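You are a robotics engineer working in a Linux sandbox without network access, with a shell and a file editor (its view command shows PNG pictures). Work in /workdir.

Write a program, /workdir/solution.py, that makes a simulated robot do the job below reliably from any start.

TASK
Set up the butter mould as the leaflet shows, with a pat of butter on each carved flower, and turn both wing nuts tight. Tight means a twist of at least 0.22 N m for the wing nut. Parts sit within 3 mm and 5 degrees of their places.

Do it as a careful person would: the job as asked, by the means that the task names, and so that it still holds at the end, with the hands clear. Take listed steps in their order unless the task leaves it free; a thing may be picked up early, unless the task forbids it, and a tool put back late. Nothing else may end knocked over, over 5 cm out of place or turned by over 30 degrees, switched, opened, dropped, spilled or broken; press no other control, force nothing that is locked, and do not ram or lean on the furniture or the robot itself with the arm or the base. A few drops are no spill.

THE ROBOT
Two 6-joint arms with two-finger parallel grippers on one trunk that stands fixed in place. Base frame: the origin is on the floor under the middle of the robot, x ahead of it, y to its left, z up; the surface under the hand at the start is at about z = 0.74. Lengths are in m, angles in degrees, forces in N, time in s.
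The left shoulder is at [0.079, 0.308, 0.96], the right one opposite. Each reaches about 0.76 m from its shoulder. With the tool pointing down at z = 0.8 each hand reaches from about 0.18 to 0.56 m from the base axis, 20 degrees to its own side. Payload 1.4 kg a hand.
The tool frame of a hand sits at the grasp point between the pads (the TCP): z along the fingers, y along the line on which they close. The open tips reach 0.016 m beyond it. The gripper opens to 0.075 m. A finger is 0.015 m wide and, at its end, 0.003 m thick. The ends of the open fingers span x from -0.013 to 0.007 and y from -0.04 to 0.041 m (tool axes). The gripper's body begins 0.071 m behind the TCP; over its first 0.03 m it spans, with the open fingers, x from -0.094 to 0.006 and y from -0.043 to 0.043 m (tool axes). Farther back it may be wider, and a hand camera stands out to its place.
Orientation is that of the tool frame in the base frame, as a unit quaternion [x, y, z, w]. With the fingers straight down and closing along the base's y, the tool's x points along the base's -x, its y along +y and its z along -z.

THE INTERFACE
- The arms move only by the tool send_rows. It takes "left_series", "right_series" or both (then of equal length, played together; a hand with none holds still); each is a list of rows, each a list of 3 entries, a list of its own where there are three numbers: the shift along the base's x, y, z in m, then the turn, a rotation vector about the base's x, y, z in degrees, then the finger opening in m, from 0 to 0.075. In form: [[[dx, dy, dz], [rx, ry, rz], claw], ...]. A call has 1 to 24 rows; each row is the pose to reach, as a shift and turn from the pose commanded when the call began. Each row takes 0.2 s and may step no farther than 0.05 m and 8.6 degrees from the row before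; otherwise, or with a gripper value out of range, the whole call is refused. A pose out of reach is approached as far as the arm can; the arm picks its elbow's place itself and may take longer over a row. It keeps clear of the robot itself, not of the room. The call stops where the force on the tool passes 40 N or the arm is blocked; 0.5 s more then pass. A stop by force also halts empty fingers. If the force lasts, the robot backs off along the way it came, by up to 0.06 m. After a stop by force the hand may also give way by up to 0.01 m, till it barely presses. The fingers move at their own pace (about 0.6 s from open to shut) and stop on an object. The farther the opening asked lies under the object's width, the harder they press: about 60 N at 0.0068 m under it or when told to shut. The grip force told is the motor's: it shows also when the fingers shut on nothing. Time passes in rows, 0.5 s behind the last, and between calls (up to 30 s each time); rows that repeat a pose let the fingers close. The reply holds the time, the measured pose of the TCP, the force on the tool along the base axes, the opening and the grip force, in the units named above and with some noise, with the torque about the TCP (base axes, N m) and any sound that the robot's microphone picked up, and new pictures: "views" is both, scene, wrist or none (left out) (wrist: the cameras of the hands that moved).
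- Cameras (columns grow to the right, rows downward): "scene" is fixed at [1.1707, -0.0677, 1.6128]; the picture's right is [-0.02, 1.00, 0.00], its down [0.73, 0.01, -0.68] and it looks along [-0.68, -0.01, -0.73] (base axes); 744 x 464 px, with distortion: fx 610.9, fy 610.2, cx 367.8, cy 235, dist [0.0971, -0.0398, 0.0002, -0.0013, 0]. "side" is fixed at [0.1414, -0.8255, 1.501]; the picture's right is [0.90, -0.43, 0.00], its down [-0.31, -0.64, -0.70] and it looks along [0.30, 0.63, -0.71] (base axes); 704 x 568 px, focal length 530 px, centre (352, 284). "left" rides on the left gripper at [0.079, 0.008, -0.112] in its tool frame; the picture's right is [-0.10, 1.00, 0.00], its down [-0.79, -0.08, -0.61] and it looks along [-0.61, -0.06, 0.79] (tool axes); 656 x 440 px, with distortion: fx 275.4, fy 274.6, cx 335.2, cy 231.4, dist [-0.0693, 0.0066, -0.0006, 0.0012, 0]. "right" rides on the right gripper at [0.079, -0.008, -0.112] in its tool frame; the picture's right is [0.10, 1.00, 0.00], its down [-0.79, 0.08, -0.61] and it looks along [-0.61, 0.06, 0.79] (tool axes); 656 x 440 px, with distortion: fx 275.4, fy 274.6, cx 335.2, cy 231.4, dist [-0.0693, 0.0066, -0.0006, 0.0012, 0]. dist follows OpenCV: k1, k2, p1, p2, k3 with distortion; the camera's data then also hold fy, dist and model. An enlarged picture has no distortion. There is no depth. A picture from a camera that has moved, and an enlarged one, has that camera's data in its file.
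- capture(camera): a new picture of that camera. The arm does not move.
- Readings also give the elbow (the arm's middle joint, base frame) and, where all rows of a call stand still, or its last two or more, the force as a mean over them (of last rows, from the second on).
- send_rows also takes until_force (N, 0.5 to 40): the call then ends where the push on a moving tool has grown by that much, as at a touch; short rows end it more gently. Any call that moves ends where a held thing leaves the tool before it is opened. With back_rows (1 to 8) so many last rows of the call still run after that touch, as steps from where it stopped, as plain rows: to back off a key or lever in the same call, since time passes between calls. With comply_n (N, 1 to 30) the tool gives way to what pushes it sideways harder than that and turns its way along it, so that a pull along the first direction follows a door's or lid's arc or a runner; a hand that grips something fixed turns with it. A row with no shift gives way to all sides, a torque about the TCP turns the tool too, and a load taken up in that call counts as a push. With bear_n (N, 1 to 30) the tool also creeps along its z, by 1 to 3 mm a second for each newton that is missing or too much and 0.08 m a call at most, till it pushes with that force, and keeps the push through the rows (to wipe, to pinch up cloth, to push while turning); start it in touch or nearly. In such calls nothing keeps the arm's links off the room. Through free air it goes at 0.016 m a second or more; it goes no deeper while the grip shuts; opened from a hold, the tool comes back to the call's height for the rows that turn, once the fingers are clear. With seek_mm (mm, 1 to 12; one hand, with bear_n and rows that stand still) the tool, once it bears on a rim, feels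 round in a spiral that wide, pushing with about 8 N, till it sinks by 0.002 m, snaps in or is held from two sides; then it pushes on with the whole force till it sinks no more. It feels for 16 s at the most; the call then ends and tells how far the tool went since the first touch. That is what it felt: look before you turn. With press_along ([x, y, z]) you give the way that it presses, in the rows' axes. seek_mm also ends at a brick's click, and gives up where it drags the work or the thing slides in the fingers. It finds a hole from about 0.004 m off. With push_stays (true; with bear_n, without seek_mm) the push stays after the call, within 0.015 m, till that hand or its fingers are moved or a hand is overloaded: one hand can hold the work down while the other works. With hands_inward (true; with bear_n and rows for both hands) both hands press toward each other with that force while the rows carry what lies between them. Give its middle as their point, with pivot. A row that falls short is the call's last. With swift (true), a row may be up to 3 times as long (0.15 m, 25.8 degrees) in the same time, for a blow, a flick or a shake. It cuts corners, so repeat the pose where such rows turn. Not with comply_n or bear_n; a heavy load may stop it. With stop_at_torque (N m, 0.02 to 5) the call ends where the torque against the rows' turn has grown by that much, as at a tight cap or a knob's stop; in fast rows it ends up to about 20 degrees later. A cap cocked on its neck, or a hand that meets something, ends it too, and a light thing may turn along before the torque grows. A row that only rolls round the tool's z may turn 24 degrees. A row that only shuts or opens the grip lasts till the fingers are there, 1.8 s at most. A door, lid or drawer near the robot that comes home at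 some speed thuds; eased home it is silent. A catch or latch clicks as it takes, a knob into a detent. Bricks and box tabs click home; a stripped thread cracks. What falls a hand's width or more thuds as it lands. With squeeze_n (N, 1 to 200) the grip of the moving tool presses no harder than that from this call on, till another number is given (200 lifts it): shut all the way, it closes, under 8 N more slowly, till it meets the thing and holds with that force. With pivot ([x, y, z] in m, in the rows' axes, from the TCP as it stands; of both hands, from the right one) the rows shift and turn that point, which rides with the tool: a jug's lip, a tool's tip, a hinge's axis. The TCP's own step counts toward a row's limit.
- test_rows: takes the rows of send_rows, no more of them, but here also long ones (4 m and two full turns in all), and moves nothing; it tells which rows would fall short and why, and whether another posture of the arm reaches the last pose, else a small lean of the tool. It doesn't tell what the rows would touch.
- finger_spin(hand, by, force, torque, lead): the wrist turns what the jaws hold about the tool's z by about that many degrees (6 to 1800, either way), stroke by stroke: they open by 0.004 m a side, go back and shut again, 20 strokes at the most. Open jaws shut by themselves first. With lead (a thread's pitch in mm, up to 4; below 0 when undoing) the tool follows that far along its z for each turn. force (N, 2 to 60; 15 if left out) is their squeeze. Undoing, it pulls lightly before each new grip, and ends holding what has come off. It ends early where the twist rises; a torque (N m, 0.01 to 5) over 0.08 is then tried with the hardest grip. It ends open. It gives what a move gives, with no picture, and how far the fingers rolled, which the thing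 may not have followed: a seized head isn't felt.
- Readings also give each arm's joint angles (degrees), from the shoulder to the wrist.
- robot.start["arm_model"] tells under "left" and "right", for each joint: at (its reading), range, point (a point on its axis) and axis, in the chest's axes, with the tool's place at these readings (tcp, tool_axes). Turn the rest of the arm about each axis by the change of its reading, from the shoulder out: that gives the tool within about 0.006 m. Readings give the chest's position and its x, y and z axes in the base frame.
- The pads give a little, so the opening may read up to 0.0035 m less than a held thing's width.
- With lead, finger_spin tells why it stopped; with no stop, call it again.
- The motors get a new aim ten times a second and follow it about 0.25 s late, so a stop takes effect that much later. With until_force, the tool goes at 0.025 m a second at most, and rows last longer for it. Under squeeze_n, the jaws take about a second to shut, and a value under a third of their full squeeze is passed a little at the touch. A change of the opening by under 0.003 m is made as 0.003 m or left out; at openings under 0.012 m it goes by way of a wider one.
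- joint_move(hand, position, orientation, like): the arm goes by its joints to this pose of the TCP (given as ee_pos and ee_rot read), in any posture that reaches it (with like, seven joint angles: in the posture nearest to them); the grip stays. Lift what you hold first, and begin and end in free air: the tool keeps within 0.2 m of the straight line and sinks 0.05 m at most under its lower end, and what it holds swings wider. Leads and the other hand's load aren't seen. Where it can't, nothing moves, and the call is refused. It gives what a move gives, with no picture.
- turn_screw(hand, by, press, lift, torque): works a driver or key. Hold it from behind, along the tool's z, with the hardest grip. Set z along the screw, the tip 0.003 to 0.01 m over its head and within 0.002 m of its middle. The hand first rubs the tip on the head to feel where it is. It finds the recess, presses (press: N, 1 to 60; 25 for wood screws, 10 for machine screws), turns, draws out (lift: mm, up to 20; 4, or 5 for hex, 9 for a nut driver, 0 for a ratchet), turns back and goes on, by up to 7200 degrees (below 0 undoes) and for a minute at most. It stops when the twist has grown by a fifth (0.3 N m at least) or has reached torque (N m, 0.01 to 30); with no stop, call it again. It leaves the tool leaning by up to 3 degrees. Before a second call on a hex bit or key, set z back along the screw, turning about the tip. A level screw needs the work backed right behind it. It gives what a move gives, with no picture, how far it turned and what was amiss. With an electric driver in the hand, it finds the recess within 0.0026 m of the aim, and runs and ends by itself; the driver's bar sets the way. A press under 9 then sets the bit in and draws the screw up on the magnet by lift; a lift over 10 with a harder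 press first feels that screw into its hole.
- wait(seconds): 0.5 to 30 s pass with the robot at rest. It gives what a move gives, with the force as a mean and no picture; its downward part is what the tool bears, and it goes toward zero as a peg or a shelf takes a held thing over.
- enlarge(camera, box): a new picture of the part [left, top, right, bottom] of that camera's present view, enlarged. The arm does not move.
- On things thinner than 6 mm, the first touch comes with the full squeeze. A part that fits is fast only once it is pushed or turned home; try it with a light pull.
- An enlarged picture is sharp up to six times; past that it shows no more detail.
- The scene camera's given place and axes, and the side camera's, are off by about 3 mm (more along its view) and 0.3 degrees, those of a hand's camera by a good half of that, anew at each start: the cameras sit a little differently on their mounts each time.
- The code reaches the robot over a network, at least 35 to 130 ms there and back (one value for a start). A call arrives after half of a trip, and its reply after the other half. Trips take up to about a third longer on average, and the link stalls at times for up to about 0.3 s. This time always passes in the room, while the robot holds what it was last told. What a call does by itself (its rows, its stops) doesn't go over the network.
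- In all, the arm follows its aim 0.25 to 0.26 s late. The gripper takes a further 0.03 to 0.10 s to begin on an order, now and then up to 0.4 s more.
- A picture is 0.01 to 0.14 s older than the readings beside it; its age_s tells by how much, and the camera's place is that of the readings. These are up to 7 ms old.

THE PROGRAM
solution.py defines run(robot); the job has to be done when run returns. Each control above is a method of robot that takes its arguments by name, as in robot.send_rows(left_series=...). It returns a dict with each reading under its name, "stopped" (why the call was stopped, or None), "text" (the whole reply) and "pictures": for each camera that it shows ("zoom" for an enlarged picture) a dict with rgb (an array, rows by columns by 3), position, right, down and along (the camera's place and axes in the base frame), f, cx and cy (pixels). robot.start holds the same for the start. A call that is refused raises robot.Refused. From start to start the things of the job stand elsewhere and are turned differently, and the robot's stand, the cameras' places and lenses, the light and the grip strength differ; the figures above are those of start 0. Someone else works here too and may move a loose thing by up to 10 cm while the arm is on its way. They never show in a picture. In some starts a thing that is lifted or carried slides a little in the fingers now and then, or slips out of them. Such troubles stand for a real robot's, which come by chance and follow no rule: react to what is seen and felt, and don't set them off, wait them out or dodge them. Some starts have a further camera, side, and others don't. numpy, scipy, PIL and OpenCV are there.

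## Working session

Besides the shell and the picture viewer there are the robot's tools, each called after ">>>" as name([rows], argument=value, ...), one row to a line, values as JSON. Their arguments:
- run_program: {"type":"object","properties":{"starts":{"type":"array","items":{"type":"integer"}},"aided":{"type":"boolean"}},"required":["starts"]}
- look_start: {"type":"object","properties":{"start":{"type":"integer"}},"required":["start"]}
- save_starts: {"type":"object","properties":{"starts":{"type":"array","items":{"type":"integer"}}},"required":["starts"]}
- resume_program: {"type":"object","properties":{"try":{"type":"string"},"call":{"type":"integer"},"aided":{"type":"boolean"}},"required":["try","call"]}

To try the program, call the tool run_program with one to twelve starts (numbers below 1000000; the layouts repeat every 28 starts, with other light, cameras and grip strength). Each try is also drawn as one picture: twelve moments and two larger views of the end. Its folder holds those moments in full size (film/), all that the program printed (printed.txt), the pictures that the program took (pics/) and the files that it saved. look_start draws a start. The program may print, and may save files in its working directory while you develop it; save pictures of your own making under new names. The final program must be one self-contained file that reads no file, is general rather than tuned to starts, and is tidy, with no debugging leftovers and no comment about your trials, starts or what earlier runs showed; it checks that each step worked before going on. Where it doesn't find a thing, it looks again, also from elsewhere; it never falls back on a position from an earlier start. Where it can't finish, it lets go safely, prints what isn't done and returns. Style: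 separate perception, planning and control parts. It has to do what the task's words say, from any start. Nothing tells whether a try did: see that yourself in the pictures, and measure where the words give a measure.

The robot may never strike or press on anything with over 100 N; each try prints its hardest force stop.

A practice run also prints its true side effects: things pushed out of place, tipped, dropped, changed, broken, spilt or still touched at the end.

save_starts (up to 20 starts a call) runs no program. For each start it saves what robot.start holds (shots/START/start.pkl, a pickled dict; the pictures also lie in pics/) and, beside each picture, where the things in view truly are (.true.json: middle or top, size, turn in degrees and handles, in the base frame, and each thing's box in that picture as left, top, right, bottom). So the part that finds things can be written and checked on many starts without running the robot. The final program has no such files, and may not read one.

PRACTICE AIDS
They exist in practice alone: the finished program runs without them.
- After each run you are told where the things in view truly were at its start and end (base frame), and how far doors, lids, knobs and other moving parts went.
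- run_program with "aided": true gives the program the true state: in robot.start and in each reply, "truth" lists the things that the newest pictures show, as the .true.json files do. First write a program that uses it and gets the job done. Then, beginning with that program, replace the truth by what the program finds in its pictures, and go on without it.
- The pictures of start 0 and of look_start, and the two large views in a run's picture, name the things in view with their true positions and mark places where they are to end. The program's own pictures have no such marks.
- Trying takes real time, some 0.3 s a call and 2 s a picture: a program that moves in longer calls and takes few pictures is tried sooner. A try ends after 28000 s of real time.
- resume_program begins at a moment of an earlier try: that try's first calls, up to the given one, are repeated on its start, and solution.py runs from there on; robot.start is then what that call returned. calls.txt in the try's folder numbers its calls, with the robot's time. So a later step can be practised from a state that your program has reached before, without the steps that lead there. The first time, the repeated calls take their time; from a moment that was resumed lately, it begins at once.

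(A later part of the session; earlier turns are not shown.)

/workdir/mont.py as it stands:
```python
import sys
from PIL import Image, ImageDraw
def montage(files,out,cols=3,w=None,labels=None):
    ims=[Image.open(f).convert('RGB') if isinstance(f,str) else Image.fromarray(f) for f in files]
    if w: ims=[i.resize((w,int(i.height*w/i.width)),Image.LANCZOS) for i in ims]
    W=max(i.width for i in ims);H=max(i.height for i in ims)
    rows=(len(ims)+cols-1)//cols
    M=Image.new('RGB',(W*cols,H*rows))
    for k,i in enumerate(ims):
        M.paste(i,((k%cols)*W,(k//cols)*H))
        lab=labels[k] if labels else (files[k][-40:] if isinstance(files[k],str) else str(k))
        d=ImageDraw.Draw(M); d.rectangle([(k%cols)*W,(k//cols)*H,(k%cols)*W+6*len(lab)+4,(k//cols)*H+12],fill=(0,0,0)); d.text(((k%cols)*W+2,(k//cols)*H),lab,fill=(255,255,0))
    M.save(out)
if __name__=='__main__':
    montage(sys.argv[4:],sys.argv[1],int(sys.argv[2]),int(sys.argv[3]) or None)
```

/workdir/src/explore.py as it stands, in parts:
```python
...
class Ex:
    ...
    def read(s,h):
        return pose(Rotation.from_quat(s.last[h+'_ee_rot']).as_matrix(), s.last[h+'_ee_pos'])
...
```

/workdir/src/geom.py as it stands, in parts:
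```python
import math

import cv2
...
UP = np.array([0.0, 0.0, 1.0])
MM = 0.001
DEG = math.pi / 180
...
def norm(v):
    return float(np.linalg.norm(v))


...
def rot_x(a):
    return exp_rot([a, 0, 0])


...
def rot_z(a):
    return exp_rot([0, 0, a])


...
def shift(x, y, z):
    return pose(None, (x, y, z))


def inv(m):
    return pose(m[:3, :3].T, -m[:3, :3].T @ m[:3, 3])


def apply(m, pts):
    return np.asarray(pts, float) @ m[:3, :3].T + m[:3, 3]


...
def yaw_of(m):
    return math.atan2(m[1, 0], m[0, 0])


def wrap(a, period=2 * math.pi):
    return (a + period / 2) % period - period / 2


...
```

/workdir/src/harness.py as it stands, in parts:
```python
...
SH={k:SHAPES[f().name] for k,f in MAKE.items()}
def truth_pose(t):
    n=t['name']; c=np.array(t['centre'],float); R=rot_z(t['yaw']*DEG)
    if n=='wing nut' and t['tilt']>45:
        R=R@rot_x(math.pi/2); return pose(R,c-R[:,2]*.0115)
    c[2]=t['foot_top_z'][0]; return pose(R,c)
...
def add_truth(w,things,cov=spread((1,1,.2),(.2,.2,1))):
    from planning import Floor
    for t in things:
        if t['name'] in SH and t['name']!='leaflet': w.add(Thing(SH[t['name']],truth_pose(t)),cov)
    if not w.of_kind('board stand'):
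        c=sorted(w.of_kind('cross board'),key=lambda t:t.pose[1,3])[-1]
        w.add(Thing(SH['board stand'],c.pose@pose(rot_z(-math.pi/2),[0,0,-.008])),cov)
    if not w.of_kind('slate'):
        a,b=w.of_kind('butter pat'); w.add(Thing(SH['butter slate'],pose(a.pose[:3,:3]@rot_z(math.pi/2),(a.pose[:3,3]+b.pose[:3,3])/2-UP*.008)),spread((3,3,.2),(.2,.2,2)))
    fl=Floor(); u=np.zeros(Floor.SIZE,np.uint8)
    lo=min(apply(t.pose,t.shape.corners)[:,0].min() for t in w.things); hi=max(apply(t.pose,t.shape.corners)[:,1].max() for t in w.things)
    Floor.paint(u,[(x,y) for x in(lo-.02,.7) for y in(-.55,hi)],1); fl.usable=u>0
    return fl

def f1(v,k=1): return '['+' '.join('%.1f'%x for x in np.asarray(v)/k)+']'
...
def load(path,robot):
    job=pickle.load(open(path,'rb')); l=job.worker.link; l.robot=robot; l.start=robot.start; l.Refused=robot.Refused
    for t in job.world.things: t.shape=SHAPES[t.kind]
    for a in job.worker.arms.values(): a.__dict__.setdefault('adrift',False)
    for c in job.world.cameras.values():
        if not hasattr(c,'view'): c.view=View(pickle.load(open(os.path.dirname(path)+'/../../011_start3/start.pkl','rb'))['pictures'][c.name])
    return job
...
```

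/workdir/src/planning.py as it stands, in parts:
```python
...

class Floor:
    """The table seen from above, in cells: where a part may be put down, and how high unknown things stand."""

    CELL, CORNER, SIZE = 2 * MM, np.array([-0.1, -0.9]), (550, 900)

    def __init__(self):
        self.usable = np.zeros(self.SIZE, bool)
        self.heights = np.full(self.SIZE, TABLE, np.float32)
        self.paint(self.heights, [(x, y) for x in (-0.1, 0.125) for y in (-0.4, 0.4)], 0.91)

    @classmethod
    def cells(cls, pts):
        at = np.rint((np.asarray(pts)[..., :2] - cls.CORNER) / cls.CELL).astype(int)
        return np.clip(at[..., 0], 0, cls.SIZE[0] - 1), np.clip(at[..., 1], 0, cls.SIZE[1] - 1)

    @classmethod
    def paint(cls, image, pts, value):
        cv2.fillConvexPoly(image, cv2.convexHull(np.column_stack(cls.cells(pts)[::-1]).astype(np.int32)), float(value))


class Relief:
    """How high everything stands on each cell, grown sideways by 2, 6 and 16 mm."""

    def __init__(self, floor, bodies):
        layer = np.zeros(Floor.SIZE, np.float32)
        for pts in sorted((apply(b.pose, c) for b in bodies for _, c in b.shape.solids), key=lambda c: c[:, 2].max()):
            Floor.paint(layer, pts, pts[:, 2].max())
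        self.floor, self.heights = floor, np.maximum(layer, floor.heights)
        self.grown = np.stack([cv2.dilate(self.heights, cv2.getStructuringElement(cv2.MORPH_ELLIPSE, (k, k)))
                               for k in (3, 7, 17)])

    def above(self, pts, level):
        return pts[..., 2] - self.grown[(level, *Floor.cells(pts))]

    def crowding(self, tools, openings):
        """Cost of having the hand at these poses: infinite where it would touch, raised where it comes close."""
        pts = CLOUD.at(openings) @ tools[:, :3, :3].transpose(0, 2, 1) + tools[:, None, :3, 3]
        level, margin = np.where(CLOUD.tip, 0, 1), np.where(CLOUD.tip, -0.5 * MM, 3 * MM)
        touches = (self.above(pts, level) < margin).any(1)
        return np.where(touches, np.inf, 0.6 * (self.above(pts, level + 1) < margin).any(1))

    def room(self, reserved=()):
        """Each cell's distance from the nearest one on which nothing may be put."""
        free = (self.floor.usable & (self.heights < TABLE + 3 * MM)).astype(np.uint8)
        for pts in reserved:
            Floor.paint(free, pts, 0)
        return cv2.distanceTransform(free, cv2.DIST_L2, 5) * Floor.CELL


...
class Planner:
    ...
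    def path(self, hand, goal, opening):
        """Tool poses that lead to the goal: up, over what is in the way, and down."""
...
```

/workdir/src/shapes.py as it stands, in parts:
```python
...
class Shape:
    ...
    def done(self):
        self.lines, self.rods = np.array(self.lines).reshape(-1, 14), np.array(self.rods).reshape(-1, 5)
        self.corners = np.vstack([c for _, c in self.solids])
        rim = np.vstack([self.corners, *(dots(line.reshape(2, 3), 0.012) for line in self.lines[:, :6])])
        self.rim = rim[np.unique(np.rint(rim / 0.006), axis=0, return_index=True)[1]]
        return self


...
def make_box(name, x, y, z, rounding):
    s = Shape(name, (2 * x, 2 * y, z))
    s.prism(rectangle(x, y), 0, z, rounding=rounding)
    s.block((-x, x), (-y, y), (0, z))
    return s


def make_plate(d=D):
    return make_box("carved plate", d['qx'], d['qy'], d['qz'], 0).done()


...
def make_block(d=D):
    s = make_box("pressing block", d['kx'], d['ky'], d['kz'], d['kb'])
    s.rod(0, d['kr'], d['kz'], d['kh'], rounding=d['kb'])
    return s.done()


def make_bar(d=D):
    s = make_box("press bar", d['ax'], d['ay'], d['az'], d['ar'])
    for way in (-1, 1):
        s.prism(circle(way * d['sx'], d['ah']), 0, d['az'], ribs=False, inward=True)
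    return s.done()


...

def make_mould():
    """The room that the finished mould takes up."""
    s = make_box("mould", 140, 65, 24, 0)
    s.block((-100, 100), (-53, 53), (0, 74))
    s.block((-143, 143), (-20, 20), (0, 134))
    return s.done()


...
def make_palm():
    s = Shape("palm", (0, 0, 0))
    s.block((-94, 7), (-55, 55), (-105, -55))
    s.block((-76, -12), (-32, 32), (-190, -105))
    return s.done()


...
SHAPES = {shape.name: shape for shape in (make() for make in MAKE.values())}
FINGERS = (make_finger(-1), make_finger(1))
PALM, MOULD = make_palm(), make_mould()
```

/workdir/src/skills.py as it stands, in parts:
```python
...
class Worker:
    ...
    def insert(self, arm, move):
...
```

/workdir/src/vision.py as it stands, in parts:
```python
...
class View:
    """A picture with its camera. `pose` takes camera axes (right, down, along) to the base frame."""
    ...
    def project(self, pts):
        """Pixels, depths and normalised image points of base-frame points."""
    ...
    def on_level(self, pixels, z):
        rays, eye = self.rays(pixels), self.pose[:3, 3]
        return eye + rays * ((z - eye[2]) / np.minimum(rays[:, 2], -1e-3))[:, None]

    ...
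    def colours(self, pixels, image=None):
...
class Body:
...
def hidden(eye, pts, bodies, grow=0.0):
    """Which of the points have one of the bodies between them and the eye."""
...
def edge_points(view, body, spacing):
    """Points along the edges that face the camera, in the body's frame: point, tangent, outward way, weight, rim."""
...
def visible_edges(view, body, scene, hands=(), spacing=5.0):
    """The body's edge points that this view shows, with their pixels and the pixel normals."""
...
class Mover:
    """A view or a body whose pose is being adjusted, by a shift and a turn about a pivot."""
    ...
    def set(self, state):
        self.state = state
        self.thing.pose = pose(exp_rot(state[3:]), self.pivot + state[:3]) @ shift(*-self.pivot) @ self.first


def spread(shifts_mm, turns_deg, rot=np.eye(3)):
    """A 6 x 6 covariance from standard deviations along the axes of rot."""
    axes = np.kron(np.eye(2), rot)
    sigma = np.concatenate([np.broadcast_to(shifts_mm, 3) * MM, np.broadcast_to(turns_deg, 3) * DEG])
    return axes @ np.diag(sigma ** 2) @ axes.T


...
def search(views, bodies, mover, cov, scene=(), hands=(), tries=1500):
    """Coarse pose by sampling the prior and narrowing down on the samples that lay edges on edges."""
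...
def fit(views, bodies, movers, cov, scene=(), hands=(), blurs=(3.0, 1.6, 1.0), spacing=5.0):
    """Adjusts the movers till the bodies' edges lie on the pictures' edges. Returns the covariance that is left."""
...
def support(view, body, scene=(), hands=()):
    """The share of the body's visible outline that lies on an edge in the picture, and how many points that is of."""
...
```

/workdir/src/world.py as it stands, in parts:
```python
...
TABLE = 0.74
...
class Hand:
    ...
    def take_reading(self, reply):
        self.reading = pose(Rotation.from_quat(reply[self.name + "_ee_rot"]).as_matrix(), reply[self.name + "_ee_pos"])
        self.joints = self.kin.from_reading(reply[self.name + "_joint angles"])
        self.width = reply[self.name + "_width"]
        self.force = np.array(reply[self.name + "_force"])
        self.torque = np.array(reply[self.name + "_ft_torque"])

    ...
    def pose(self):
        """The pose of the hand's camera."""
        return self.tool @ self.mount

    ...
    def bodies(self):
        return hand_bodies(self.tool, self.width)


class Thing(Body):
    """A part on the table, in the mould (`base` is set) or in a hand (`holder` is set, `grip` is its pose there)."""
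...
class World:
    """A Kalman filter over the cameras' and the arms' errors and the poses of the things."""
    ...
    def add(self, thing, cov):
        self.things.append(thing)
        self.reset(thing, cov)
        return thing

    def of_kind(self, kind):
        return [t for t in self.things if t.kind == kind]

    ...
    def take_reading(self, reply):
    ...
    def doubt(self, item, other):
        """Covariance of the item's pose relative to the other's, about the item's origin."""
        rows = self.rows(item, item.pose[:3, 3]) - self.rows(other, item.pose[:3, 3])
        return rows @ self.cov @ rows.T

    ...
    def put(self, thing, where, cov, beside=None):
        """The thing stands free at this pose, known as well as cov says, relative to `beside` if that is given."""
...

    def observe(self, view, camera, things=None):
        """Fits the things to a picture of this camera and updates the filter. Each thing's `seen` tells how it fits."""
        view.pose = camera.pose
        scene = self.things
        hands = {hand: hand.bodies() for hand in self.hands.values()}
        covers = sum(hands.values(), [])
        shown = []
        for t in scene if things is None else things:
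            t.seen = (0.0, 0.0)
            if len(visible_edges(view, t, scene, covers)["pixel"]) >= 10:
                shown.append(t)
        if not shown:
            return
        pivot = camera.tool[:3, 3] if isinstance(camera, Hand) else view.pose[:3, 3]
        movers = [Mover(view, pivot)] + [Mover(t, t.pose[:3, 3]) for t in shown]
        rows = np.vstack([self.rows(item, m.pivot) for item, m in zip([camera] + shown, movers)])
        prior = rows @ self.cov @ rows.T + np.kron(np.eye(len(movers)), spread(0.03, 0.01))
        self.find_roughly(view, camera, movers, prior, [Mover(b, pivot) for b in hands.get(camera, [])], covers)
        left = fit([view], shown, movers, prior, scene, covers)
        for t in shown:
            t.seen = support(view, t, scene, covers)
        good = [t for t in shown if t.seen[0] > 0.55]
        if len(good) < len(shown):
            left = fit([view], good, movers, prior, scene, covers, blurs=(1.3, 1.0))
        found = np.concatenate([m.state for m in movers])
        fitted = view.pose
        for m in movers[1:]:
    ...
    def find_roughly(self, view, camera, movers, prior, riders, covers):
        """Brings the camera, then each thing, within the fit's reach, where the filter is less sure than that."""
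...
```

```bash
cd /workdir; python - <<'E'
import re
s=open('src/shapes.py').read()
s=s.replace('''def make_mould():''','''RACK_SLOTS = [("long side" if x < 0 else "cross board", pose(rot_z(math.pi / 2), (x * MM, 0, 8 * MM))) for x in range(-100, 101, 50)]


def make_full_rack():
    s = make_box("full stand", 122, 55, 8, 1)
    for kind, place in RACK_SLOTS:
        board = SHAPES[kind]
        for line in board.lines:
            s.line(*apply(place, line[:6].reshape(2, 3)) / MM, *line[6:12].reshape(2, 3) @ place[:3, :3].T, line[12] / MM)
        for _, corners in board.solids:
            s.solid(apply(place, corners) / MM)
    return s.done()


def make_mould():''')
s=s.replace("PALM, MOULD = make_palm(), make_mould()","PALM, MOULD, FULL_RACK = make_palm(), make_mould(), make_full_rack()\nBEAM = make_box(\"beam\", 100, 400, 60, 0).done()")
open('src/shapes.py','w').write(s)
E
cat > src/finding.py <<'E'
from world import *

LYING = pose(rot_x(math.pi / 2), UP * 9 * MM)

# Ranges of warmth, hue and brightness, all as logarithms and relative to the mat.
TONES = {"mat": ((-0.3, 0.13), (-0.14, 0.14), (-0.45, 0.5)),
         "slate": ((-0.1, 0.2), (-0.2, 0.14), (-1.3, -0.35)),
         "green": ((-0.2, 0.5), (0.4, 9), (-2.5, -0.2)),
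         "brown": ((0.25, 0.9), (-0.3, 0.0), (-2, 0.0)),
         "orange": ((0.55, 1.4), (-0.12, 0.02), (-1.5, 0.2)),
         "tan": ((0.45, 1.1), (0.03, 0.13), (-1.5, 0.5)),
         "cream": ((0.24, 0.7), (0.02, 0.2), (-0.6, 0.9)),
         "yellow": ((0.28, 1.1), (0.22, 0.45), (-0.8, 0.9)),
         "brass": ((0.4, 1.6), (0.13, 0.35), (-1.6, 0.7)),
         "paper": ((0.18, 1.0), (-0.2, 0.2), (-1.2, 1.2))}
TONE_SOFTNESS = (0.09, 0.05, 0.2)


class Picture:
    """A view read for colours. `unknown` marks the pixels that the given bodies cover."""

    def __init__(self, view, covers):
        self.view, self.covers = view, covers
        self.grid = np.mgrid[1:view.height:3, 1:view.width:3][::-1].transpose(1, 2, 0)
        logs = np.log(view.smooth + 8) @ np.float32([[1, -0.5, 1 / 3], [0, 1, 1 / 3], [-1, -0.5, 1 / 3]])
        table = view.on_level(self.grid, TABLE)
        useful = (np.abs(table[:, :2] - [0.5, 0]) < [0.3, 0.6]).all(1) & ~hidden(view.pose[:3, 3], table, covers)
        samples = logs[1::3, 1::3].reshape(-1, 3)[useful if useful.sum() > 200 else slice(None)]
        rank = samples @ [1, 0, -0.2] + np.abs(samples[:, 1] - np.median(samples[:, 1]))
        self.features = logs - np.median(samples[rank <= np.percentile(rank, 25)], axis=0)
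        self.features[..., 1] /= np.maximum(self.features[..., 0], 0.3)
        self.tones = {}

    def likeness(self, names):
        """For each pixel, from 0 to 1, how well it matches one of these tones."""
        for name in set(names) - set(self.tones):
            low, high = np.float32(TONES[name]).T
            beyond = np.maximum(low - self.features, self.features - high) / np.float32(TONE_SOFTNESS)
            self.tones[name] = np.clip(1 - beyond.max(2), 0, 1)
        return np.max([self.tones[name] for name in names], axis=0)

    def open_pixels(self, bodies):
        """1 where none of these bodies, nor of the covers, stands before the table."""
        covered = hidden(self.view.pose[:3, 3], self.view.on_level(self.grid, TABLE), self.covers + bodies, 2 * MM)
        return cv2.resize(1 - covered.reshape(self.grid.shape[:2]).astype(np.float32), self.view.rgb.shape[1::-1])


class Plan:
    """A grid over the table on which pictures are laid out as seen from above."""

    def __init__(self, cell, low, high):
        self.cell = cell
        self.xy = np.mgrid[low[0]:high[0]:cell, low[1]:high[1]:cell].transpose(1, 2, 0)

    def lay_out(self, view, image, height):
        """The image's values over each cell at this height; 0 out of view."""
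        pixel, depth, flat = view.project(np.dstack([self.xy, np.full(self.xy.shape[:2], TABLE + height)]))
        pixel[(depth < 0.02) | (np.abs(flat) > 1.7).any(-1)] = -9
        return cv2.remap(image, pixel.astype(np.float32), None, cv2.INTER_LINEAR)


class Looks:
    """How a kind of thing is recognised: its tones at some heights (mm), and the ways it may rest."""

    def __init__(self, shape, layers, turns, rests=(np.eye(4),), period=math.pi, ring=12):
        self.shape, self.rests, self.ring = shape, rests, ring * MM
        self.layers = [(height * MM, tones.split()) for height, tones in layers]
        self.tones = sorted({tone for _, tones in self.layers for tone in tones})
        self.yaws = np.arange(turns) * period / turns
        self.middle = apply(rests[0], UP * shape.size[2] / 2) * [1, 1, 0]

    def place(self, xy, yaw, rest):
        return pose(rot_z(yaw), (*xy, TABLE)) @ shift(*-self.middle) @ rest

    def sections(self, yaw, cell):
        """The thing's cross-sections at the layers' heights, as images about its middle."""
        corners = apply(self.place((0, 0), yaw, self.rests[0]), self.shape.corners)
        half = ((np.abs(corners[:, :2]).max(0) + self.ring) / cell).astype(int) + 2
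        grid = np.mgrid[-half[0]:half[0] + 1, -half[1]:half[1] + 1].transpose(1, 2, 0) * cell
        back = inv(self.place((0, 0), yaw, self.rests[0]))
        for height, _ in self.layers:
            pts = apply(back, np.dstack([grid, np.full(grid.shape[:2], TABLE + height)]))
            yield np.any([(pts @ planes[:, :3].T + planes[:, 3] < 0.5 * MM).all(2) for planes, _ in self.shape.solids], 0)

    def proposals(self, picture, plan, known, count):
        """The poses at which the thing's tones fill its shape and stop round it."""
        free = picture.open_pixels(known)
        laid = [plan.lay_out(picture.view, (picture.likeness(tones) - 0.5) * free, height) for height, tones in self.layers]
        solid = np.min(laid, axis=0)
        disc = cv2.getStructuringElement(cv2.MORPH_ELLIPSE, (2 * round(self.ring / plan.cell) + 1,) * 2)
        scores = []
        for yaw in self.yaws:
            cuts = [cut.astype(np.float32) for cut in self.sections(yaw, plan.cell)]
            whole = np.max(cuts, axis=0)
            ring = cv2.dilate(whole, disc) - cv2.dilate(whole, None)
            inside = [cv2.filter2D(layer, -1, cut / cut.sum(), borderType=0) for layer, cut in zip(laid, cuts)]
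            scores.append(np.mean(inside, axis=0) - cv2.filter2D(solid, -1, ring / ring.sum(), borderType=0))
        best, turn = np.max(scores, axis=0), np.argmax(scores, axis=0)
        for _ in range(count):
            at = np.unravel_index(np.argmax(best), best.shape)
            if best[at] < 0.3:
                return
            yield best[at], plan.xy[at], self.yaws[turn[at]]
            best[np.linalg.norm(plan.xy - plan.xy[at], axis=2) < 0.02 + self.shape.size[:2].min() / 3] = 0

    def refine(self, picture, xy, yaw, known):
        """The pose near this one whose edges fit best, and how well it agrees with the picture."""
        found = []
        for rest in self.rests:
            body = Body(self.shape, self.place(xy, yaw, rest))
            mover = Mover(body, (*xy, TABLE))
            size = norm(self.shape.size[:2]) / MM
            cov = spread((2 + size / 50, 2 + size / 50, 0.3), (0.2, 0.2, min(600 / size, 8)))
            search([picture.view], [body], mover, cov, known, picture.covers, tries=500)
            fit([picture.view], [body], [mover], cov * 4, known, picture.covers, blurs=(1.6, 1.0), spacing=3.0)
            found.append((self.agreement(picture, body, known), body.pose))
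        return max(found, key=lambda row: np.prod(row[0][:3]))

    def agreement(self, picture, body, known):
        view = picture.view
        on_edges, count = support(view, body, known, picture.covers)
        e = visible_edges(view, body, known, picture.covers, 3.0)
        pixel, normal = e["pixel"][e["rim"]], e["normal"][e["rim"]]
        if count < 8 or not len(pixel):
            return 0.0, 0.0, 0.0, 0.0
        own = picture.likeness(self.tones)
        inner = view.colours(pixel - normal * 2.5, own).mean()
        outer = view.colours(pixel + normal * 3.5, picture.likeness(["mat", "slate"])).mean()
        whole = edge_points(view, body, 3.0)
        return on_edges, inner, outer, len(pixel) / whole["rim"].sum()


LOOKS = {looks.shape.name: looks for looks in (
    Looks(SHAPES["leaflet"], [(1, "paper"), (60, "paper"), (130, "paper")], 48, period=2 * math.pi, ring=20),
    Looks(SHAPES["base"], [(3, "brown"), (22, "brown")], 24),
    Looks(FULL_RACK, [(4, "green tan"), (25, "tan"), (50, "tan")], 60, period=2 * math.pi),
    Looks(SHAPES["press bar"], [(2, "brown"), (12, "brown")], 45),
    Looks(SHAPES["butter pat"], [(10, "yellow"), (34, "yellow")], 12, rests=[shift(0, 0, 8 * MM)]),
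    Looks(SHAPES["slate"], [(1, "slate yellow"), (7, "slate yellow")], 18),
    Looks(SHAPES["pressing block"], [(1, "orange"), (9, "orange")], 12),
    Looks(SHAPES["carved plate"], [(1, "cream tan"), (11, "cream tan")], 12),
    Looks(SHAPES["wing nut"], [(7.5, "brass"), (10.5, "brass")], 18, rests=[LYING], period=2 * math.pi, ring=8))}
E
cat > t_det.py <<'E'
import sys; sys.path.insert(0,'/workdir/src')
import glob
from harness import *
from finding import *
def data(s): return pickle.load(open(glob.glob(f'/workdir/runs/03[78]_start{s}/survey.pkl')[0],'rb'))
STARTS=[0,1,4,6,7,9,10,11,13,15,16,17,18]
def truths(start,log):
    d={}
    for r in [start]+[r for _,r in log]:
        for t in r.get('truth') or []: d[(t['name'],tuple(np.round(t['centre'],2)))]=t
    return list(d.values())
def true_views(s):
    start,log=data(s); w=World(start); add_truth(w,[t for t in start['truth']]); out=[]
    beam=Body(BEAM,shift(0.025,0,.85))
    for k,r in log:
        if k=='send': w.take_reading(r)
        for c,p in r['pictures'].items():
            v=View(p); w.observe(v,w.hands.get(c) or w.cameras[c]); out.append((c,v,[beam]+[b for h in w.hands.values() for b in h.bodies()]))
    return w,out,truths(start,log)
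if __name__=='__main__':
    plan=Plan(3*MM,(0.1,-0.72),(1.0,0.78)); rows=[]
    for s in map(int,sys.argv[1:]):
        w,views,tr=true_views(s); lf=[t for t in tr if t['name']=='leaflet']; t0=time.time()
        for i,(c,v,cov) in enumerate(views):
            P=Picture(v,cov)
            for kind,L in LOOKS.items():
                for sc,xy,yaw in L.proposals(P,plan,[],3):
                    q,p=L.refine(P,xy,yaw,[])
                    ts=w.of_kind('board stand' if kind=='full stand' else kind)
                    d=min([(norm((t.pose[:3,3]-p[:3,3])[:2])/MM,abs(wrap(yaw_of(t.pose)-yaw_of(p),2*math.pi if kind=='wing nut' else math.pi))/DEG) for t in ts],default=(999,0))
                    rows.append((s,i,c,kind,sc,*q,*d,p))
        print(s,'%.0fs'%(time.time()-t0),[(t['centre'],t['yaw']) for t in lf],flush=True)
    pickle.dump(rows,open('/workdir/v/det%s.pkl'%sys.argv[1],'wb'))
E
(python t_det.py 0 1 4 & python t_det.py 7 17 18; wait)
cat > t_det2.py <<'E'
import pickle,glob,numpy as np,sys
rows=[r for f in glob.glob('v/det*.pkl') for r in pickle.load(open(f,'rb'))]
np.set_printoptions(precision=2,suppress=True,linewidth=170)
for kind in dict.fromkeys(r[3] for r in rows):
    R=[r for r in rows if r[3]==kind]; A=np.array([r[4:11] for r in R]); ok=(A[:,5]<8)&(A[:,6]<12); q=A[:,1:4].prod(1)
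    print(kind,'true',ok.sum(),'false',(~ok).sum())
    if ok.any(): print('   true pct10/50',np.percentile(A[ok,:5],10,axis=0),np.percentile(A[ok,:5],50,axis=0),'q',np.percentile(q[ok],[10,50,90]))
    for i in np.flatnonzero(~ok)[np.argsort(-q[~ok])[:int(sys.argv[1])]]: print('   F',R[i][:3],A[i,:5],'q%.2f'%q[i],A[i,5:].round(),R[i][11][:2,3])
E
python t_det2.py 3
```

```text
0 112s []
7 113s []
1 112s []
17 112s []
18 118s []
4 121s []
leaflet true 0 false 180
   F (17, 3, 'left') [0.59 0.88 0.98 0.86 0.11] q0.75 [999.   0.] [0.76 0.1 ]
   F (0, 0, 'scene') [0.73 0.99 0.73 0.85 0.87] q0.62 [999.   0.] [ 0.78 -0.16]
   F (1, 0, 'scene') [0.73 0.67 0.78 0.94 0.72] q0.49 [999.   0.] [ 0.34 -0.37]
base true 39 false 134
   true pct10/50 [0.38 0.88 0.72 0.5  0.35] [0.69 0.95 0.82 0.57 0.69] q [0.33 0.44 0.49]
   F (4, 5, 'left') [0.5  0.76 0.88 0.43 0.69] q0.29 [39.  0.] [0.33 0.19]
   F (18, 2, 'left') [0.47 0.69 0.79 0.52 0.61] q0.28 [53.  0.] [0.51 0.09]
   F (0, 6, 'right') [0.57 0.64 0.89 0.47 0.63] q0.27 [53.  0.] [ 0.47 -0.15]
full stand true 37 false 90
   true pct10/50 [0.39 0.93 0.78 0.39 0.29] [0.69 0.96 0.94 0.52 0.52] q [0.33 0.46 0.57]
   F (4, 0, 'scene') [0.54 0.85 0.74 0.53 0.52] q0.34 [149.   0.] [0.28 0.69]
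   F (1, 5, 'left') [0.55 0.69 0.68 0.63 0.63] q0.29 [51.  0.] [0.36 0.38]
   F (7, 2, 'left') [0.56 0.71 0.74 0.55 0.65] q0.29 [49.  0.] [0.36 0.29]
press bar true 61 false 119
   true pct10/50 [0.76 0.96 0.97 0.9  0.72] [0.83 1.   0.99 0.94 0.94] q [0.84 0.93 0.96]
   F (18, 6, 'right') [0.82 0.95 0.98 0.93 0.85] q0.87 [21.  0.] [ 0.35 -0.19]
   F (4, 9, 'right') [0.77 0.94 1.   0.92 0.79] q0.86 [19.  0.] [ 0.35 -0.24]
   F (18, 9, 'right') [0.8  0.92 0.99 0.91 0.8 ] q0.82 [22.  0.] [ 0.35 -0.19]
butter pat true 57 false 87
   true pct10/50 [0.61 0.97 0.71 0.75 0.81] [0.92 0.99 0.97 1.   1.  ] q [0.62 0.85 0.99]
   F (0, 3, 'left') [0.46 0.99 0.79 1.   0.7 ] q0.79 [13. 89.] [ 0.39 -0.39]
   F (1, 1, 'side') [0.39 0.99 0.91 0.62 0.39] q0.57 [13. 86.] [ 0.44 -0.13]
   F (17, 2, 'left') [0.49 0.75 0.6  0.94 0.61] q0.42 [15. 83.] [ 0.43 -0.29]
slate true 32 false 143
   true pct10/50 [0.52 0.79 0.76 0.78 0.63] [0.62 0.9  0.97 0.93 1.  ] q [0.56 0.78 0.96]
   F (7, 5, 'left') [0.48 0.84 1.   1.   1.  ] q0.84 [822.  82.] [0.34 0.48]
   F (7, 5, 'left') [0.41 0.59 1.   1.   1.  ] q0.59 [831.  83.] [0.29 0.48]
   F (7, 5, 'left') [0.36 0.55 0.99 1.   0.95] q0.55 [848.  83.] [0.22 0.48]
pressing block true 50 false 128
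   true pct10/50 [0.79 0.9  0.94 0.77 0.7 ] [0.93 0.96 0.98 0.85 0.83] q [0.68 0.81 0.88]
   F (7, 6, 'right') [0.72 0.86 0.94 0.84 0.64] q0.68 [ 0. 13.] [ 0.63 -0.43]
   F (7, 0, 'scene') [0.75 0.9  0.96 0.75 0.7 ] q0.65 [ 3. 18.] [0.34 0.01]
   F (7, 6, 'right') [0.59 0.71 0.79 0.78 0.46] q0.44 [223.  90.] [ 0.57 -0.65]
carved plate true 59 false 121
   true pct10/50 [0.73 0.89 0.86 0.91 1.  ] [0.93 0.99 0.97 1.   1.  ] q [0.73 0.95 1.  ]
   F (17, 7, 'right') [0.72 1.   0.97 1.   0.55] q0.97 [297.  75.] [ 0.45 -0.21]
   F (18, 2, 'left') [0.58 0.71 0.72 0.86 0.7 ] q0.44 [14. 88.] [ 0.46 -0.39]
   F (1, 6, 'right') [0.61 0.79 0.99 0.51 1.  ] q0.40 [304.  61.] [0.46 0.65]
wing nut true 46 false 134
   true pct10/50 [0.71 0.91 0.85 0.78 0.64] [0.87 0.96 1.   0.87 0.74] q [0.64 0.8  0.92]
   F (17, 7, 'right') [0.58 0.73 0.68 0.65 0.75] q0.32 [219.  76.] [0.64 0.42]
   F (4, 3, 'left') [0.71 0.75 0.87 0.46 0.55] q0.30 [761.  41.] [0.97 0.45]
   F (7, 6, 'right') [0.63 0.59 0.9  0.57 0.73] q0.30 [295. 109.] [ 0.43 -0.37]
```

```bash
cd /workdir; python - <<'E'
s=open('src/finding.py').read()
a=s.index('class Picture:')
s=s[:a]+'''WORK_AREA = np.array([(0.12, -0.66), (0.95, 0.76)])


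class Floor:
    """The table seen from above, in cells: where a part may be put down, and how high unknown things stand."""

    CELL, CORNER, SIZE = 2 * MM, np.array([-0.1, -0.9]), (550, 900)

    def __init__(self):
        self.usable = np.zeros(self.SIZE, bool)
        self.heights = np.full(self.SIZE, TABLE, np.float32)

    @classmethod
    def cells(cls, pts):
        at = np.rint((np.asarray(pts)[..., :2] - cls.CORNER) / cls.CELL).astype(int)
        return np.clip(at[..., 0], 0, cls.SIZE[0] - 1), np.clip(at[..., 1], 0, cls.SIZE[1] - 1)

    @classmethod
    def paint(cls, image, pts, value):
        cv2.fillConvexPoly(image, cv2.convexHull(np.column_stack(cls.cells(pts)[::-1]).astype(np.int32)), float(value))


def disc(radius):
    return cv2.getStructuringElement(cv2.MORPH_ELLIPSE, (2 * round(radius) + 1,) * 2)


def table_grid(low, high, cell):
    return np.mgrid[low[0]:high[0]:cell, low[1]:high[1]:cell].transpose(1, 2, 0)


class Picture:
    """A view read for its colours. `covers` are the parts of the robot that may be in it."""

    def __init__(self, view, covers):
        self.view, self.covers, self.tones = view, covers, {}
        logs = np.log(view.smooth + 8) @ np.float32([[1, -0.5, 1 / 3], [0, 1, 1 / 3], [-1, -0.5, 1 / 3]])
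        samples = logs[1::3, 1::3]
        self.table = view.on_level(np.mgrid[1:view.height:3, 1:view.width:3][::-1].transpose(1, 2, 0), TABLE)
        self.covered = hidden(view.pose[:3, 3], self.table, covers, 2 * MM).reshape(samples.shape[:2])
        useful = (np.abs(self.table[:, :2] - [0.5, 0]) < [0.3, 0.6]).all(1) & ~self.covered.ravel()
        samples = samples.reshape(-1, 3)[useful if useful.sum() > 200 else slice(None)]
        rank = samples @ [1, 0, -0.2] + np.abs(samples[:, 1] - np.median(samples[:, 1]))
        self.features = logs - np.median(samples[rank <= np.percentile(rank, 25)], axis=0)
        self.features[..., 1] /= np.maximum(self.features[..., 0], 0.3)

    def likeness(self, names):
        """For each pixel, from 0 to 1, how well it matches one of these tones."""
        for name in set(names) - set(self.tones):
            low, high = np.float32(TONES[name]).T
            beyond = np.maximum(low - self.features, self.features - high) / np.float32(TONE_SOFTNESS)
            self.tones[name] = np.clip(1 - beyond.max(2), 0, 1)
        return np.max([self.tones[name] for name in names], axis=0)

    def open_pixels(self, bodies):
        """1 where neither the robot nor one of these bodies stands before the table."""
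        covered = hidden(self.view.pose[:3, 3], self.table, bodies, 2 * MM).reshape(self.covered.shape) | self.covered
        return cv2.resize(1 - covered.astype(np.float32), (self.view.width, self.view.height))

    def lay_out(self, image, grid, height):
        """The image's values over each cell of the grid at this height; 0 out of view."""
        pixel, depth, flat = self.view.project(np.dstack([grid, np.full(grid.shape[:2], TABLE + height)]))
        pixel[(depth < 0.02) | (np.abs(flat) > 1.7).any(-1)] = -9
        return cv2.remap(image, pixel.astype(np.float32), None, cv2.INTER_LINEAR)


class Sighting:
    """A pose of a thing, how well a picture agrees with it (0 to 1), and the share of its outline that is in view."""

    def __init__(self, looks, where, quality, share):
        self.looks, self.pose, self.quality, self.share = looks, where, quality, share
        self.centre = apply(where, UP * looks.shape.size[2] / 2)
        self.weight = (quality - 0.35) * share


class Looks:
    """How a thing that rests in a certain way is recognised: by its tones at some heights (mm) and by its edges."""

    def __init__(self, shape, layers, turns, rest=np.eye(4), period=math.pi, cell=3):
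        self.shape, self.cell, self.yaws = shape, cell * MM, np.arange(turns) * period / turns
        self.layers = [(height * MM, tones.split()) for height, tones in layers]
        self.tones = sorted({tone for _, tones in self.layers for tone in tones})
        self.rest = shift(*-apply(rest, UP * shape.size[2] / 2)[:2], 0) @ rest

    def place(self, xy, yaw):
        return pose(rot_z(yaw), (*xy, TABLE)) @ self.rest

    @functools.cache
    def stencils(self, yaw):
        """The thing's cross-sections at the layers' heights, and a ring round them, as weights about its middle."""
        where = self.place((0, 0), yaw)
        half = (np.ceil(np.abs(apply(where, self.shape.corners)[:, :2]).max(0) / self.cell) + 5) * self.cell
        grid, cuts = table_grid(-half, half + self.cell / 2, self.cell), []
        for height, _ in self.layers:
            pts = apply(inv(where), np.dstack([grid, np.full(grid.shape[:2], TABLE + height)]))
            cuts.append(np.float32(np.any([(pts @ planes[:, :3].T + planes[:, 3] < self.cell / 4).all(2)
                                           for planes, _ in self.shape.solids], axis=0)))
        ring = cv2.dilate(np.max(cuts, axis=0), disc(4)) - cv2.dilate(np.max(cuts, axis=0), disc(1))
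        return [cut / cut.sum() / len(cuts) for cut in cuts] + [-ring / ring.sum()]

    def find(self, picture, known, area=WORK_AREA, count=3):
        """Sightings at the places where the thing's tones fill its shape and stop round it."""
        grid, free = table_grid(*area, self.cell), picture.open_pixels(known)
        laid = [picture.lay_out((picture.likeness(tones) - 0.5) * free, grid, height) for height, tones in self.layers]
        laid.append(np.min(laid, axis=0))
        scores = [sum(cv2.filter2D(layer, -1, stencil, borderType=0) for layer, stencil in zip(laid, self.stencils(yaw)))
                  for yaw in self.yaws]
        best, turn, found = np.max(scores, axis=0), np.argmax(scores, axis=0), []
        while len(found) < count and best.max() > 0.42:
            at = np.unravel_index(np.argmax(best), best.shape)
            found.append(self.refine(picture, self.place(grid[at], self.yaws[turn[at]]), known))
            best[np.linalg.norm(grid - grid[at], axis=2) < 0.02 + self.shape.size[:2].min() / 3] = 0
        return sorted(found, key=lambda s: -s.weight)

    def refine(self, picture, where, known):
        """The sighting near this pose whose edges fit best."""
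        view, body = picture.view, Body(self.shape, where)
        mover, size = Mover(body, apply(where, UP * self.shape.size[2] / 2)), norm(self.shape.size[:2]) / MM
        cov = spread((2.5 + size / 50, 2.5 + size / 50, 0.3), (0.2, 0.2, min(700 / size, 8)))
        if len(visible_edges(view, body, known, picture.covers, 3.0)["pixel"]) < 10:
            return Sighting(self, where, 0.0, 0.0)
        search([view], [body], mover, cov, known, picture.covers, tries=400)
        fit([view], [body], [mover], cov * 3, known, picture.covers, blurs=(1.6, 1.0), spacing=3.0)
        return self.judge(picture, body, known)

    def judge(self, picture, body, known):
        """Whether there are edges on its outline, its tones within and the mat without."""
        view, eye = picture.view, picture.view.pose[:3, 3]
        e, whole = visible_edges(view, body, known, picture.covers, 3.0), edge_points(view, body, 3.0)
        pixel, normal = e["pixel"][e["rim"]], e["normal"][e["rim"]]
        if len(pixel) < 6:
            return Sighting(self, body.pose, 0.0, 0.0)
        alone = whole["rim"] & ~hidden(eye, apply(body.pose, whole["local"] + whole["lift"]), [body])
        outside = pixel + normal * 3.5
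        bare = ~hidden(eye, view.on_level(outside, TABLE), [body, *known, *picture.covers])
        inner = view.colours(pixel - normal * 2.5, picture.likeness(self.tones)).mean()
        outer = (view.colours(outside, picture.likeness(["mat", "slate"]))[bare].sum() + 2) / (bare.sum() + 2)
        on_edges = support(view, body, known, picture.covers)[0]
        return Sighting(self, body.pose, on_edges * min(inner / 0.9, 1) * (0.3 + 0.7 * outer), len(pixel) / alone.sum())


WANTED = [(Looks(SHAPES["base"], [(3, "brown"), (22, "brown")], 24, cell=4), 1),
          (Looks(FULL_RACK, [(4, "green tan"), (25, "tan"), (48, "tan")], 60, period=2 * math.pi, cell=4), 1),
          (Looks(SHAPES["leaflet"], [(1, "paper"), (70, "paper"), (150, "paper")], 48, period=2 * math.pi, cell=8), 1),
          (Looks(SHAPES["press bar"], [(2, "brown"), (12, "brown")], 45, cell=4), 1),
          (Looks(SHAPES["butter pat"], [(10, "yellow"), (34, "yellow")], 12, shift(0, 0, 8 * MM)), 2),
          (Looks(SHAPES["pressing block"], [(1, "orange"), (9, "orange")], 12), 2),
          (Looks(SHAPES["carved plate"], [(1, "cream tan"), (11, "cream tan")], 12), 2),
          (Looks(SHAPES["wing nut"], [(7.5, "brass"), (10.5, "brass")], 18, LYING, 2 * math.pi, 2.5), 2)]


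class Finder:
    """Fills the world with the things that the pictures show."""

    def __init__(self, world):
        self.world, self.pictures, self.sightings, self.found = world, [], [], {}

    def read(self, view):
        beam = Body(BEAM, shift(0.025, 0, 0.85))
        return Picture(view, [beam] + [b for hand in self.world.hands.values() for b in hand.bodies()])

    def missing(self):
        return [looks for looks, count in WANTED if len(self.world.of_kind(looks.shape.name)) < count]

    def is_new(self, sighting):
        """Whether the place of the sighting is not taken by a known thing."""
        def inside(point, body):
            return (np.abs(apply(inv(body.pose), point)[:2]) < body.shape.size[:2] / 2 + 8 * MM).all()

        body = Body(sighting.looks.shape, sighting.pose)
        return not any(inside(sighting.centre, t) or inside(t.centre, body) for t in self.world.things)

    def adopt(self, sighting, shift_mm):
        thing = Thing(sighting.looks.shape, sighting.pose)
        loose = thing.kind in ("base", "butter pat")
        self.found[thing] = sighting.looks
        return self.world.add(thing, spread((shift_mm, shift_mm, 1.5 if loose else 0.2), (0.3, 0.6 if loose else 0.3, 5)))

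    def take_in(self, view, camera):
        """Fits what is known to the view and adds what it shows beyond doubt."""
        self.world.observe(view, camera)
        picture = self.read(view)
        for looks in self.missing():
            for sighting in looks.find(picture, self.world.things):
                if sighting.quality > 0.72 and sighting.share > 0.8 and looks in self.missing() and self.is_new(sighting):
                    self.world.observe(view, camera, [self.adopt(sighting, 25)], rough=False)
                elif sighting.quality > 0.35:
                    self.sightings.append(sighting)
        self.pictures.append(picture)

    def evidence(self, looks, where, known):
        """The weight of all pictures for a thing at this pose, and the pose that fits them together."""
        sightings = [looks.refine(picture, where, known) for picture in self.pictures]
        agreeing = [p for p, s in zip(self.pictures, sightings) if s.weight > 0.05]
        body = Body(looks.shape, max(sightings, key=lambda s: s.weight).pose)
        fit([p.view for p in agreeing], [body], [Mover(body, body.pose[:3, 3])], spread((5, 5, 0.3), (0.2, 0.2, 5)), known)
        return sum(max(s.weight, s.weight / 3) for s in sightings), body.pose

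    def settle(self):
        """Drops the things that the pictures taken together do not bear out, and adds those that they do."""
        for thing, looks in list(self.found.items()):
            if self.evidence(looks, thing.pose, [t for t in self.world.things if t is not thing])[0] < 0.3:
                self.world.things.remove(thing)
                del self.found[thing]
        for looks in self.missing():
            weighed = []
            for s in sorted((s for s in self.sightings if s.looks is looks and self.is_new(s)), key=lambda s: -s.weight)[:8]:
                weighed.append((*self.evidence(looks, s.pose, self.world.things), s))
            for weight, where, s in sorted(weighed, key=lambda row: -row[0]):
                if weight > 0.3 and looks in self.missing() and self.is_new(s):
                    self.adopt(Sighting(looks, where, s.quality, s.share), 4)

    def add_holders(self):
        """Tells the boards from their stand, and puts the slate under the butter."""
        world = self.world
        for full in world.of_kind(FULL_RACK.name):
            world.things.remove(full)
            for kind, place in [("board stand", np.eye(4))] + RACK_SLOTS:
                thing = world.add(Thing(SHAPES[kind], full.pose @ place), np.zeros((6, 6)))
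                world.put(thing, thing.pose, spread((1.5, 0.5, 0.2), (0.5, 0.2, 0.5), thing.pose[:3, :3]), full)
        a, b = (t.pose[:3, 3] for t in world.of_kind("butter pat"))
        if norm(a - b) < 0.1:
            where = pose(rot_z(math.atan2(*(a - b)[1::-1])), (*(a + b)[:2] / 2, TABLE))
            world.add(Thing(SHAPES["slate"], where), spread((3, 3, 0.2), (0.2, 0.2, 2)))

    def floor(self):
        """Maps the bare mat, and carves out of the rest how high it may stand."""
        floor, things = Floor(), self.world.things
        grid = table_grid(Floor.CORNER, Floor.CORNER + (np.array(Floor.SIZE) - 0.5) * Floor.CELL, Floor.CELL)
        mats = [cv2.erode(p.likeness(["mat"]) * p.open_pixels([]), None) for p in self.pictures]
        bare = np.max([p.lay_out(mat, grid, 0) for p, mat in zip(self.pictures, mats)], axis=0) > 0.6
        other = sum(p.lay_out((1 - p.likeness(["mat", "slate"])) * p.open_pixels(things), grid, 0) for p in self.pictures)
        known = np.zeros(Floor.SIZE, np.uint8)
        for t in things:
            Floor.paint(known, apply(t.pose, t.shape.corners), 1)
        known = cv2.dilate(known, disc(5))
        count, labels = cv2.connectedComponents(cv2.morphologyEx(np.uint8(bare), cv2.MORPH_OPEN, disc(3)))
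        mat = np.uint8(np.isin(labels, labels[(cv2.dilate(known, disc(3)) > 0) & (labels > 0)]))
        table = np.zeros(Floor.SIZE, np.uint8)
        Floor.paint(table, grid[mat > 0], 1)
        standing = cv2.morphologyEx(np.uint8(~bare & (other > 1.5)) & table & (1 - known), cv2.MORPH_OPEN, disc(4)) > 0
        floor.usable = (cv2.morphologyEx(mat | known, cv2.MORPH_CLOSE, disc(8)) & table > 0) & ~standing
        for height in np.arange(0.01, 0.3, 0.015):
            floor.heights[standing] = TABLE + height
            cells = grid[standing]
            cells = np.resize(cells, (len(cells) // 500 + 1, 500, 2))
            clear = np.max([p.lay_out(mat, cells, height) for p, mat in zip(self.pictures, mats)], axis=0) > 0.6
            standing[standing] = ~clear.ravel()[:standing.sum()]
        Floor.paint(floor.heights, apply(shift(0.025, 0, 0), BEAM.corners), 0.91)
        return floor
'''
open('src/finding.py','w').write(s)
s=open('src/geom.py').read(); s=s.replace("import math\n","import functools\nimport math\n"); open('src/geom.py','w').write(s)
s=open('src/world.py').read()
s=s.replace("def observe(self, view, camera, things=None):","def observe(self, view, camera, things=None, rough=True):")
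s=s.replace("        self.find_roughly(view, camera, movers, prior, [Mover(b, pivot) for b in hands.get(camera, [])], covers)\n","        if rough:\n            self.find_roughly(view, camera, movers, prior, [Mover(b, pivot) for b in hands.get(camera, [])], covers)\n")
open('src/world.py','w').write(s)
s=open('src/planning.py').read()
s=s.replace("from world import *","from finding import *").replace("LYING = pose(rot_x(math.pi / 2), UP * 9 * MM)\n","")
a=s.index('class Floor:'); b=s.index('class Relief:'); s=s[:a]+s[b:]
open('src/planning.py','w').write(s)
E
cat > t_det.py <<'E'
import sys; sys.path.insert(0,'/workdir/src')
import glob
from harness import *
def data(s): return pickle.load(open(glob.glob(f'/workdir/runs/03[78]_start{s}/survey.pkl')[0],'rb'))
def survey(s,side=False):
    start,log=data(s); w=World(start); F=Finder(w); t0=time.time(); notes=[]
    for k,r in log:
        if k=='send': w.take_reading(r)
        for c,p in r['pictures'].items():
            if c=='side' and not side: continue
            n=len(w.things); F.take_in(View(p),w.hands.get(c) or w.cameras[c]); notes.append(c[0]+':'+','.join(t.kind.split()[-1][:4] for t in w.things[n:]))
    t1=time.time(); before=list(w.things); F.settle()
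    notes.append('| dropped %s added %s missing %s'%([t.kind for t in before if t not in w.things],[t.kind for t in w.things if t not in before],[l.shape.name for l in F.missing()]))
    t2=time.time()
    if len(w.of_kind('butter pat'))==2: F.add_holders()
    fl=F.floor()
    print(s,' '.join(notes),'t %.0f %.0f %.0f'%(t1-t0,t2-t1,time.time()-t2))
    out=[]
    for t in start['truth']:
        if t['name'] in SH and t['name']!='leaflet':
            T=truth_pose(t); c=w.of_kind(SH[t['name']].name)
            e=min([(norm((x.pose[:3,3]-T[:3,3]))/MM,abs(wrap(yaw_of(x.pose)-yaw_of(T),2*math.pi if t['name']=='wing nut' else math.pi))/DEG) for x in c],default=(999,0))
            out.append((t['name'].split()[-1],*e))
    print('    worst',['%s %.0f/%.0f'%o for o in out if o[1]>4 or o[2]>3],'median %.1f'%np.median([o[1] for o in out]),[(f1(t.pose[:2,3],MM),round(yaw_of(t.pose)/DEG)) for t in w.of_kind('leaflet')],flush=True)
    im=np.zeros((*Floor.SIZE,3),np.uint8); im[fl.usable]=(90,60,30); h=np.clip((fl.heights-TABLE)/.2,0,1); m=h>0; im[m]=cv2.applyColorMap(np.uint8(h*255),cv2.COLORMAP_JET)[m]
    for t in w.things:
        cv2.polylines(im,[cv2.convexHull(np.column_stack(Floor.cells(apply(t.pose,t.shape.corners))[::-1]).astype(np.int32))],True,(255,255,255))
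    cv2.imwrite(f'/workdir/v/fl{s:02d}.png',im[80:])
    pickle.dump((w,fl),open(f'/workdir/v/w{s}.pkl','wb'))
    return w,F,fl
if __name__=='__main__':
    for s in map(int,sys.argv[1:]): survey(s)
E
rm v/det*.pkl; (python t_det.py 0 1 4 6 7 9 10 > v/o1 2>&1 & python t_det.py 11 13 15 16 17 18 > v/o2 2>&1; wait); cat v/o1 v/o2;  python mont.py v/a.png 3 640 v/fl*.png
```

```text
0 s:base,stan,leaf,pat,pat,bloc,bloc,plat,plat,nut l: l: l: l: r:bar r: r: r: | dropped [] added [] missing ['wing nut'] t 15 2 1
    worst ['pat 4/1', 'plate 4/0', 'pat 5/0', 'bar 4/0', 'nut 219/147', 'slate 5/0'] median 3.2 [('[787.1 -155.1]', -97)]
1 s:base,stan,bar,pat,pat,bloc,bloc,plat,plat,nut l: l:nut l: l: r: r: r: r: | dropped [] added [] missing ['leaflet'] t 10 3 2
    worst ['plate 4/0'] median 3.0 []
4 s:stan,bloc,bloc,plat,nut l:base,bar,pat,pat l:plat l: l: r: r: r: r: | dropped [] added [] missing ['leaflet', 'wing nut'] t 16 2 2
    worst ['nut 140/102'] median 3.5 []
6 s:base,stan,bar,pat,pat,bloc,bloc,plat,plat l: l: l: l: r: r: r: r: | dropped [] added [] missing ['leaflet', 'wing nut'] t 13 3 2
    worst ['base 14/1', 'side 16/1', 'side 15/1', 'board 15/1', 'board 15/1', 'board 14/1', 'plate 16/0', 'pat 12/0', 'block 15/1', 'plate 11/1', 'pat 11/0', 'block 13/1', 'bar 11/0', 'nut 999/0', 'nut 999/0', 'stand 15/1'] median 14.9 []
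7 s:pat,pat,bloc,bloc,plat l:bar l: l: l:stan r: r:base,plat r: r: | dropped [] added [] missing ['leaflet', 'wing nut'] t 22 2 1
    worst ['base 14/1', 'side 20/5', 'side 22/5', 'board 24/5', 'board 28/5', 'board 30/5', 'plate 21/1', 'pat 8/1', 'block 24/1', 'plate 5/1', 'pat 7/1', 'block 9/0', 'bar 63/6', 'nut 999/0', 'nut 999/0', 'stand 24/5'] median 22.8 []
9 s:base,stan,pat,pat,bloc,bloc,plat,plat,nut l:bar l: l: l: r: r: r: r: | dropped [] added ['wing nut'] missing ['leaflet'] t 14 3 1
    worst [] median 1.7 []
10 s:base,stan,leaf,pat,pat,bloc,bloc,plat,plat,nut l:bar l: l: l: r: r: r: r: | dropped [] added [] missing ['wing nut'] t 10 3 1
    worst ['base 8/0', 'side 7/0', 'side 7/0', 'board 7/0', 'board 7/0', 'board 7/0', 'plate 8/0', 'pat 8/0', 'block 7/0', 'plate 10/0', 'pat 9/0', 'block 8/0', 'bar 9/0', 'nut 106/53', 'nut 8/1', 'stand 7/0'] median 7.8 [('[757.2 -6.9]', -85)]
11 s:base,stan,bar,pat,pat,bloc,bloc,plat,plat,nut l: l: l: l: r: r: r: r: | dropped [] added ['leaflet'] missing ['wing nut'] t 15 2 1
    worst ['side 5/0', 'side 4/0', 'board 4/0', 'board 5/0', 'board 4/0', 'plate 4/0', 'block 5/0', 'nut 88/50'] median 4.0 [('[793.7 -94.8]', -88)]
13 s:base,stan,bar,pat,pat,bloc,bloc,plat,plat,nut l: l: l: l: r: r: r: r: | dropped [] added [] missing ['leaflet', 'wing nut'] t 14 3 1
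    worst ['pat 5/0', 'plate 6/0', 'pat 5/0', 'block 5/0', 'nut 288/41'] median 2.9 []
15 s:base,stan,bar,pat,pat,bloc,bloc,plat,plat,nut l: l: l: l: r: r: r: r: | dropped [] added ['leaflet'] missing ['wing nut'] t 13 3 1
    worst ['nut 115/52'] median 2.0 [('[780.1 43.9]', -99)]
16 s:base,stan,pat,pat,bloc,bloc,plat,plat l:bar l: l: l: r: r: r: r: | dropped [] added ['leaflet'] missing ['wing nut'] t 14 2 1
    worst ['nut 999/0', 'nut 999/0'] median 0.8 [('[730.4 -88.9]', -81)]
17 s:bar,bloc,plat,nut l:stan l:base,pat,bloc l: l: r:pat r:plat r: r: | dropped [] added ['leaflet'] missing ['wing nut'] t 20 3 1
    worst ['base 5/0', 'side 6/0', 'side 7/0', 'board 6/0', 'board 6/0', 'board 6/0', 'plate 6/1', 'block 5/0', 'plate 5/0', 'nut 5/1', 'nut 287/168', 'stand 6/0'] median 5.6 [('[743.0 96.5]', -87)]
18 s:stan,leaf,bar,pat,pat,bloc,plat,plat,nut l:bloc l:base l: l: r: r: r: r: | dropped [] added [] missing ['wing nut'] t 12 3 1
    worst ['base 4/1', 'side 6/0', 'side 6/0', 'board 5/0', 'board 6/0', 'board 5/0', 'plate 6/0', 'pat 4/0', 'block 5/0', 'block 4/0', 'nut 5/1', 'nut 351/128'] median 4.8 [('[757.0 51.7]', -85)]
```

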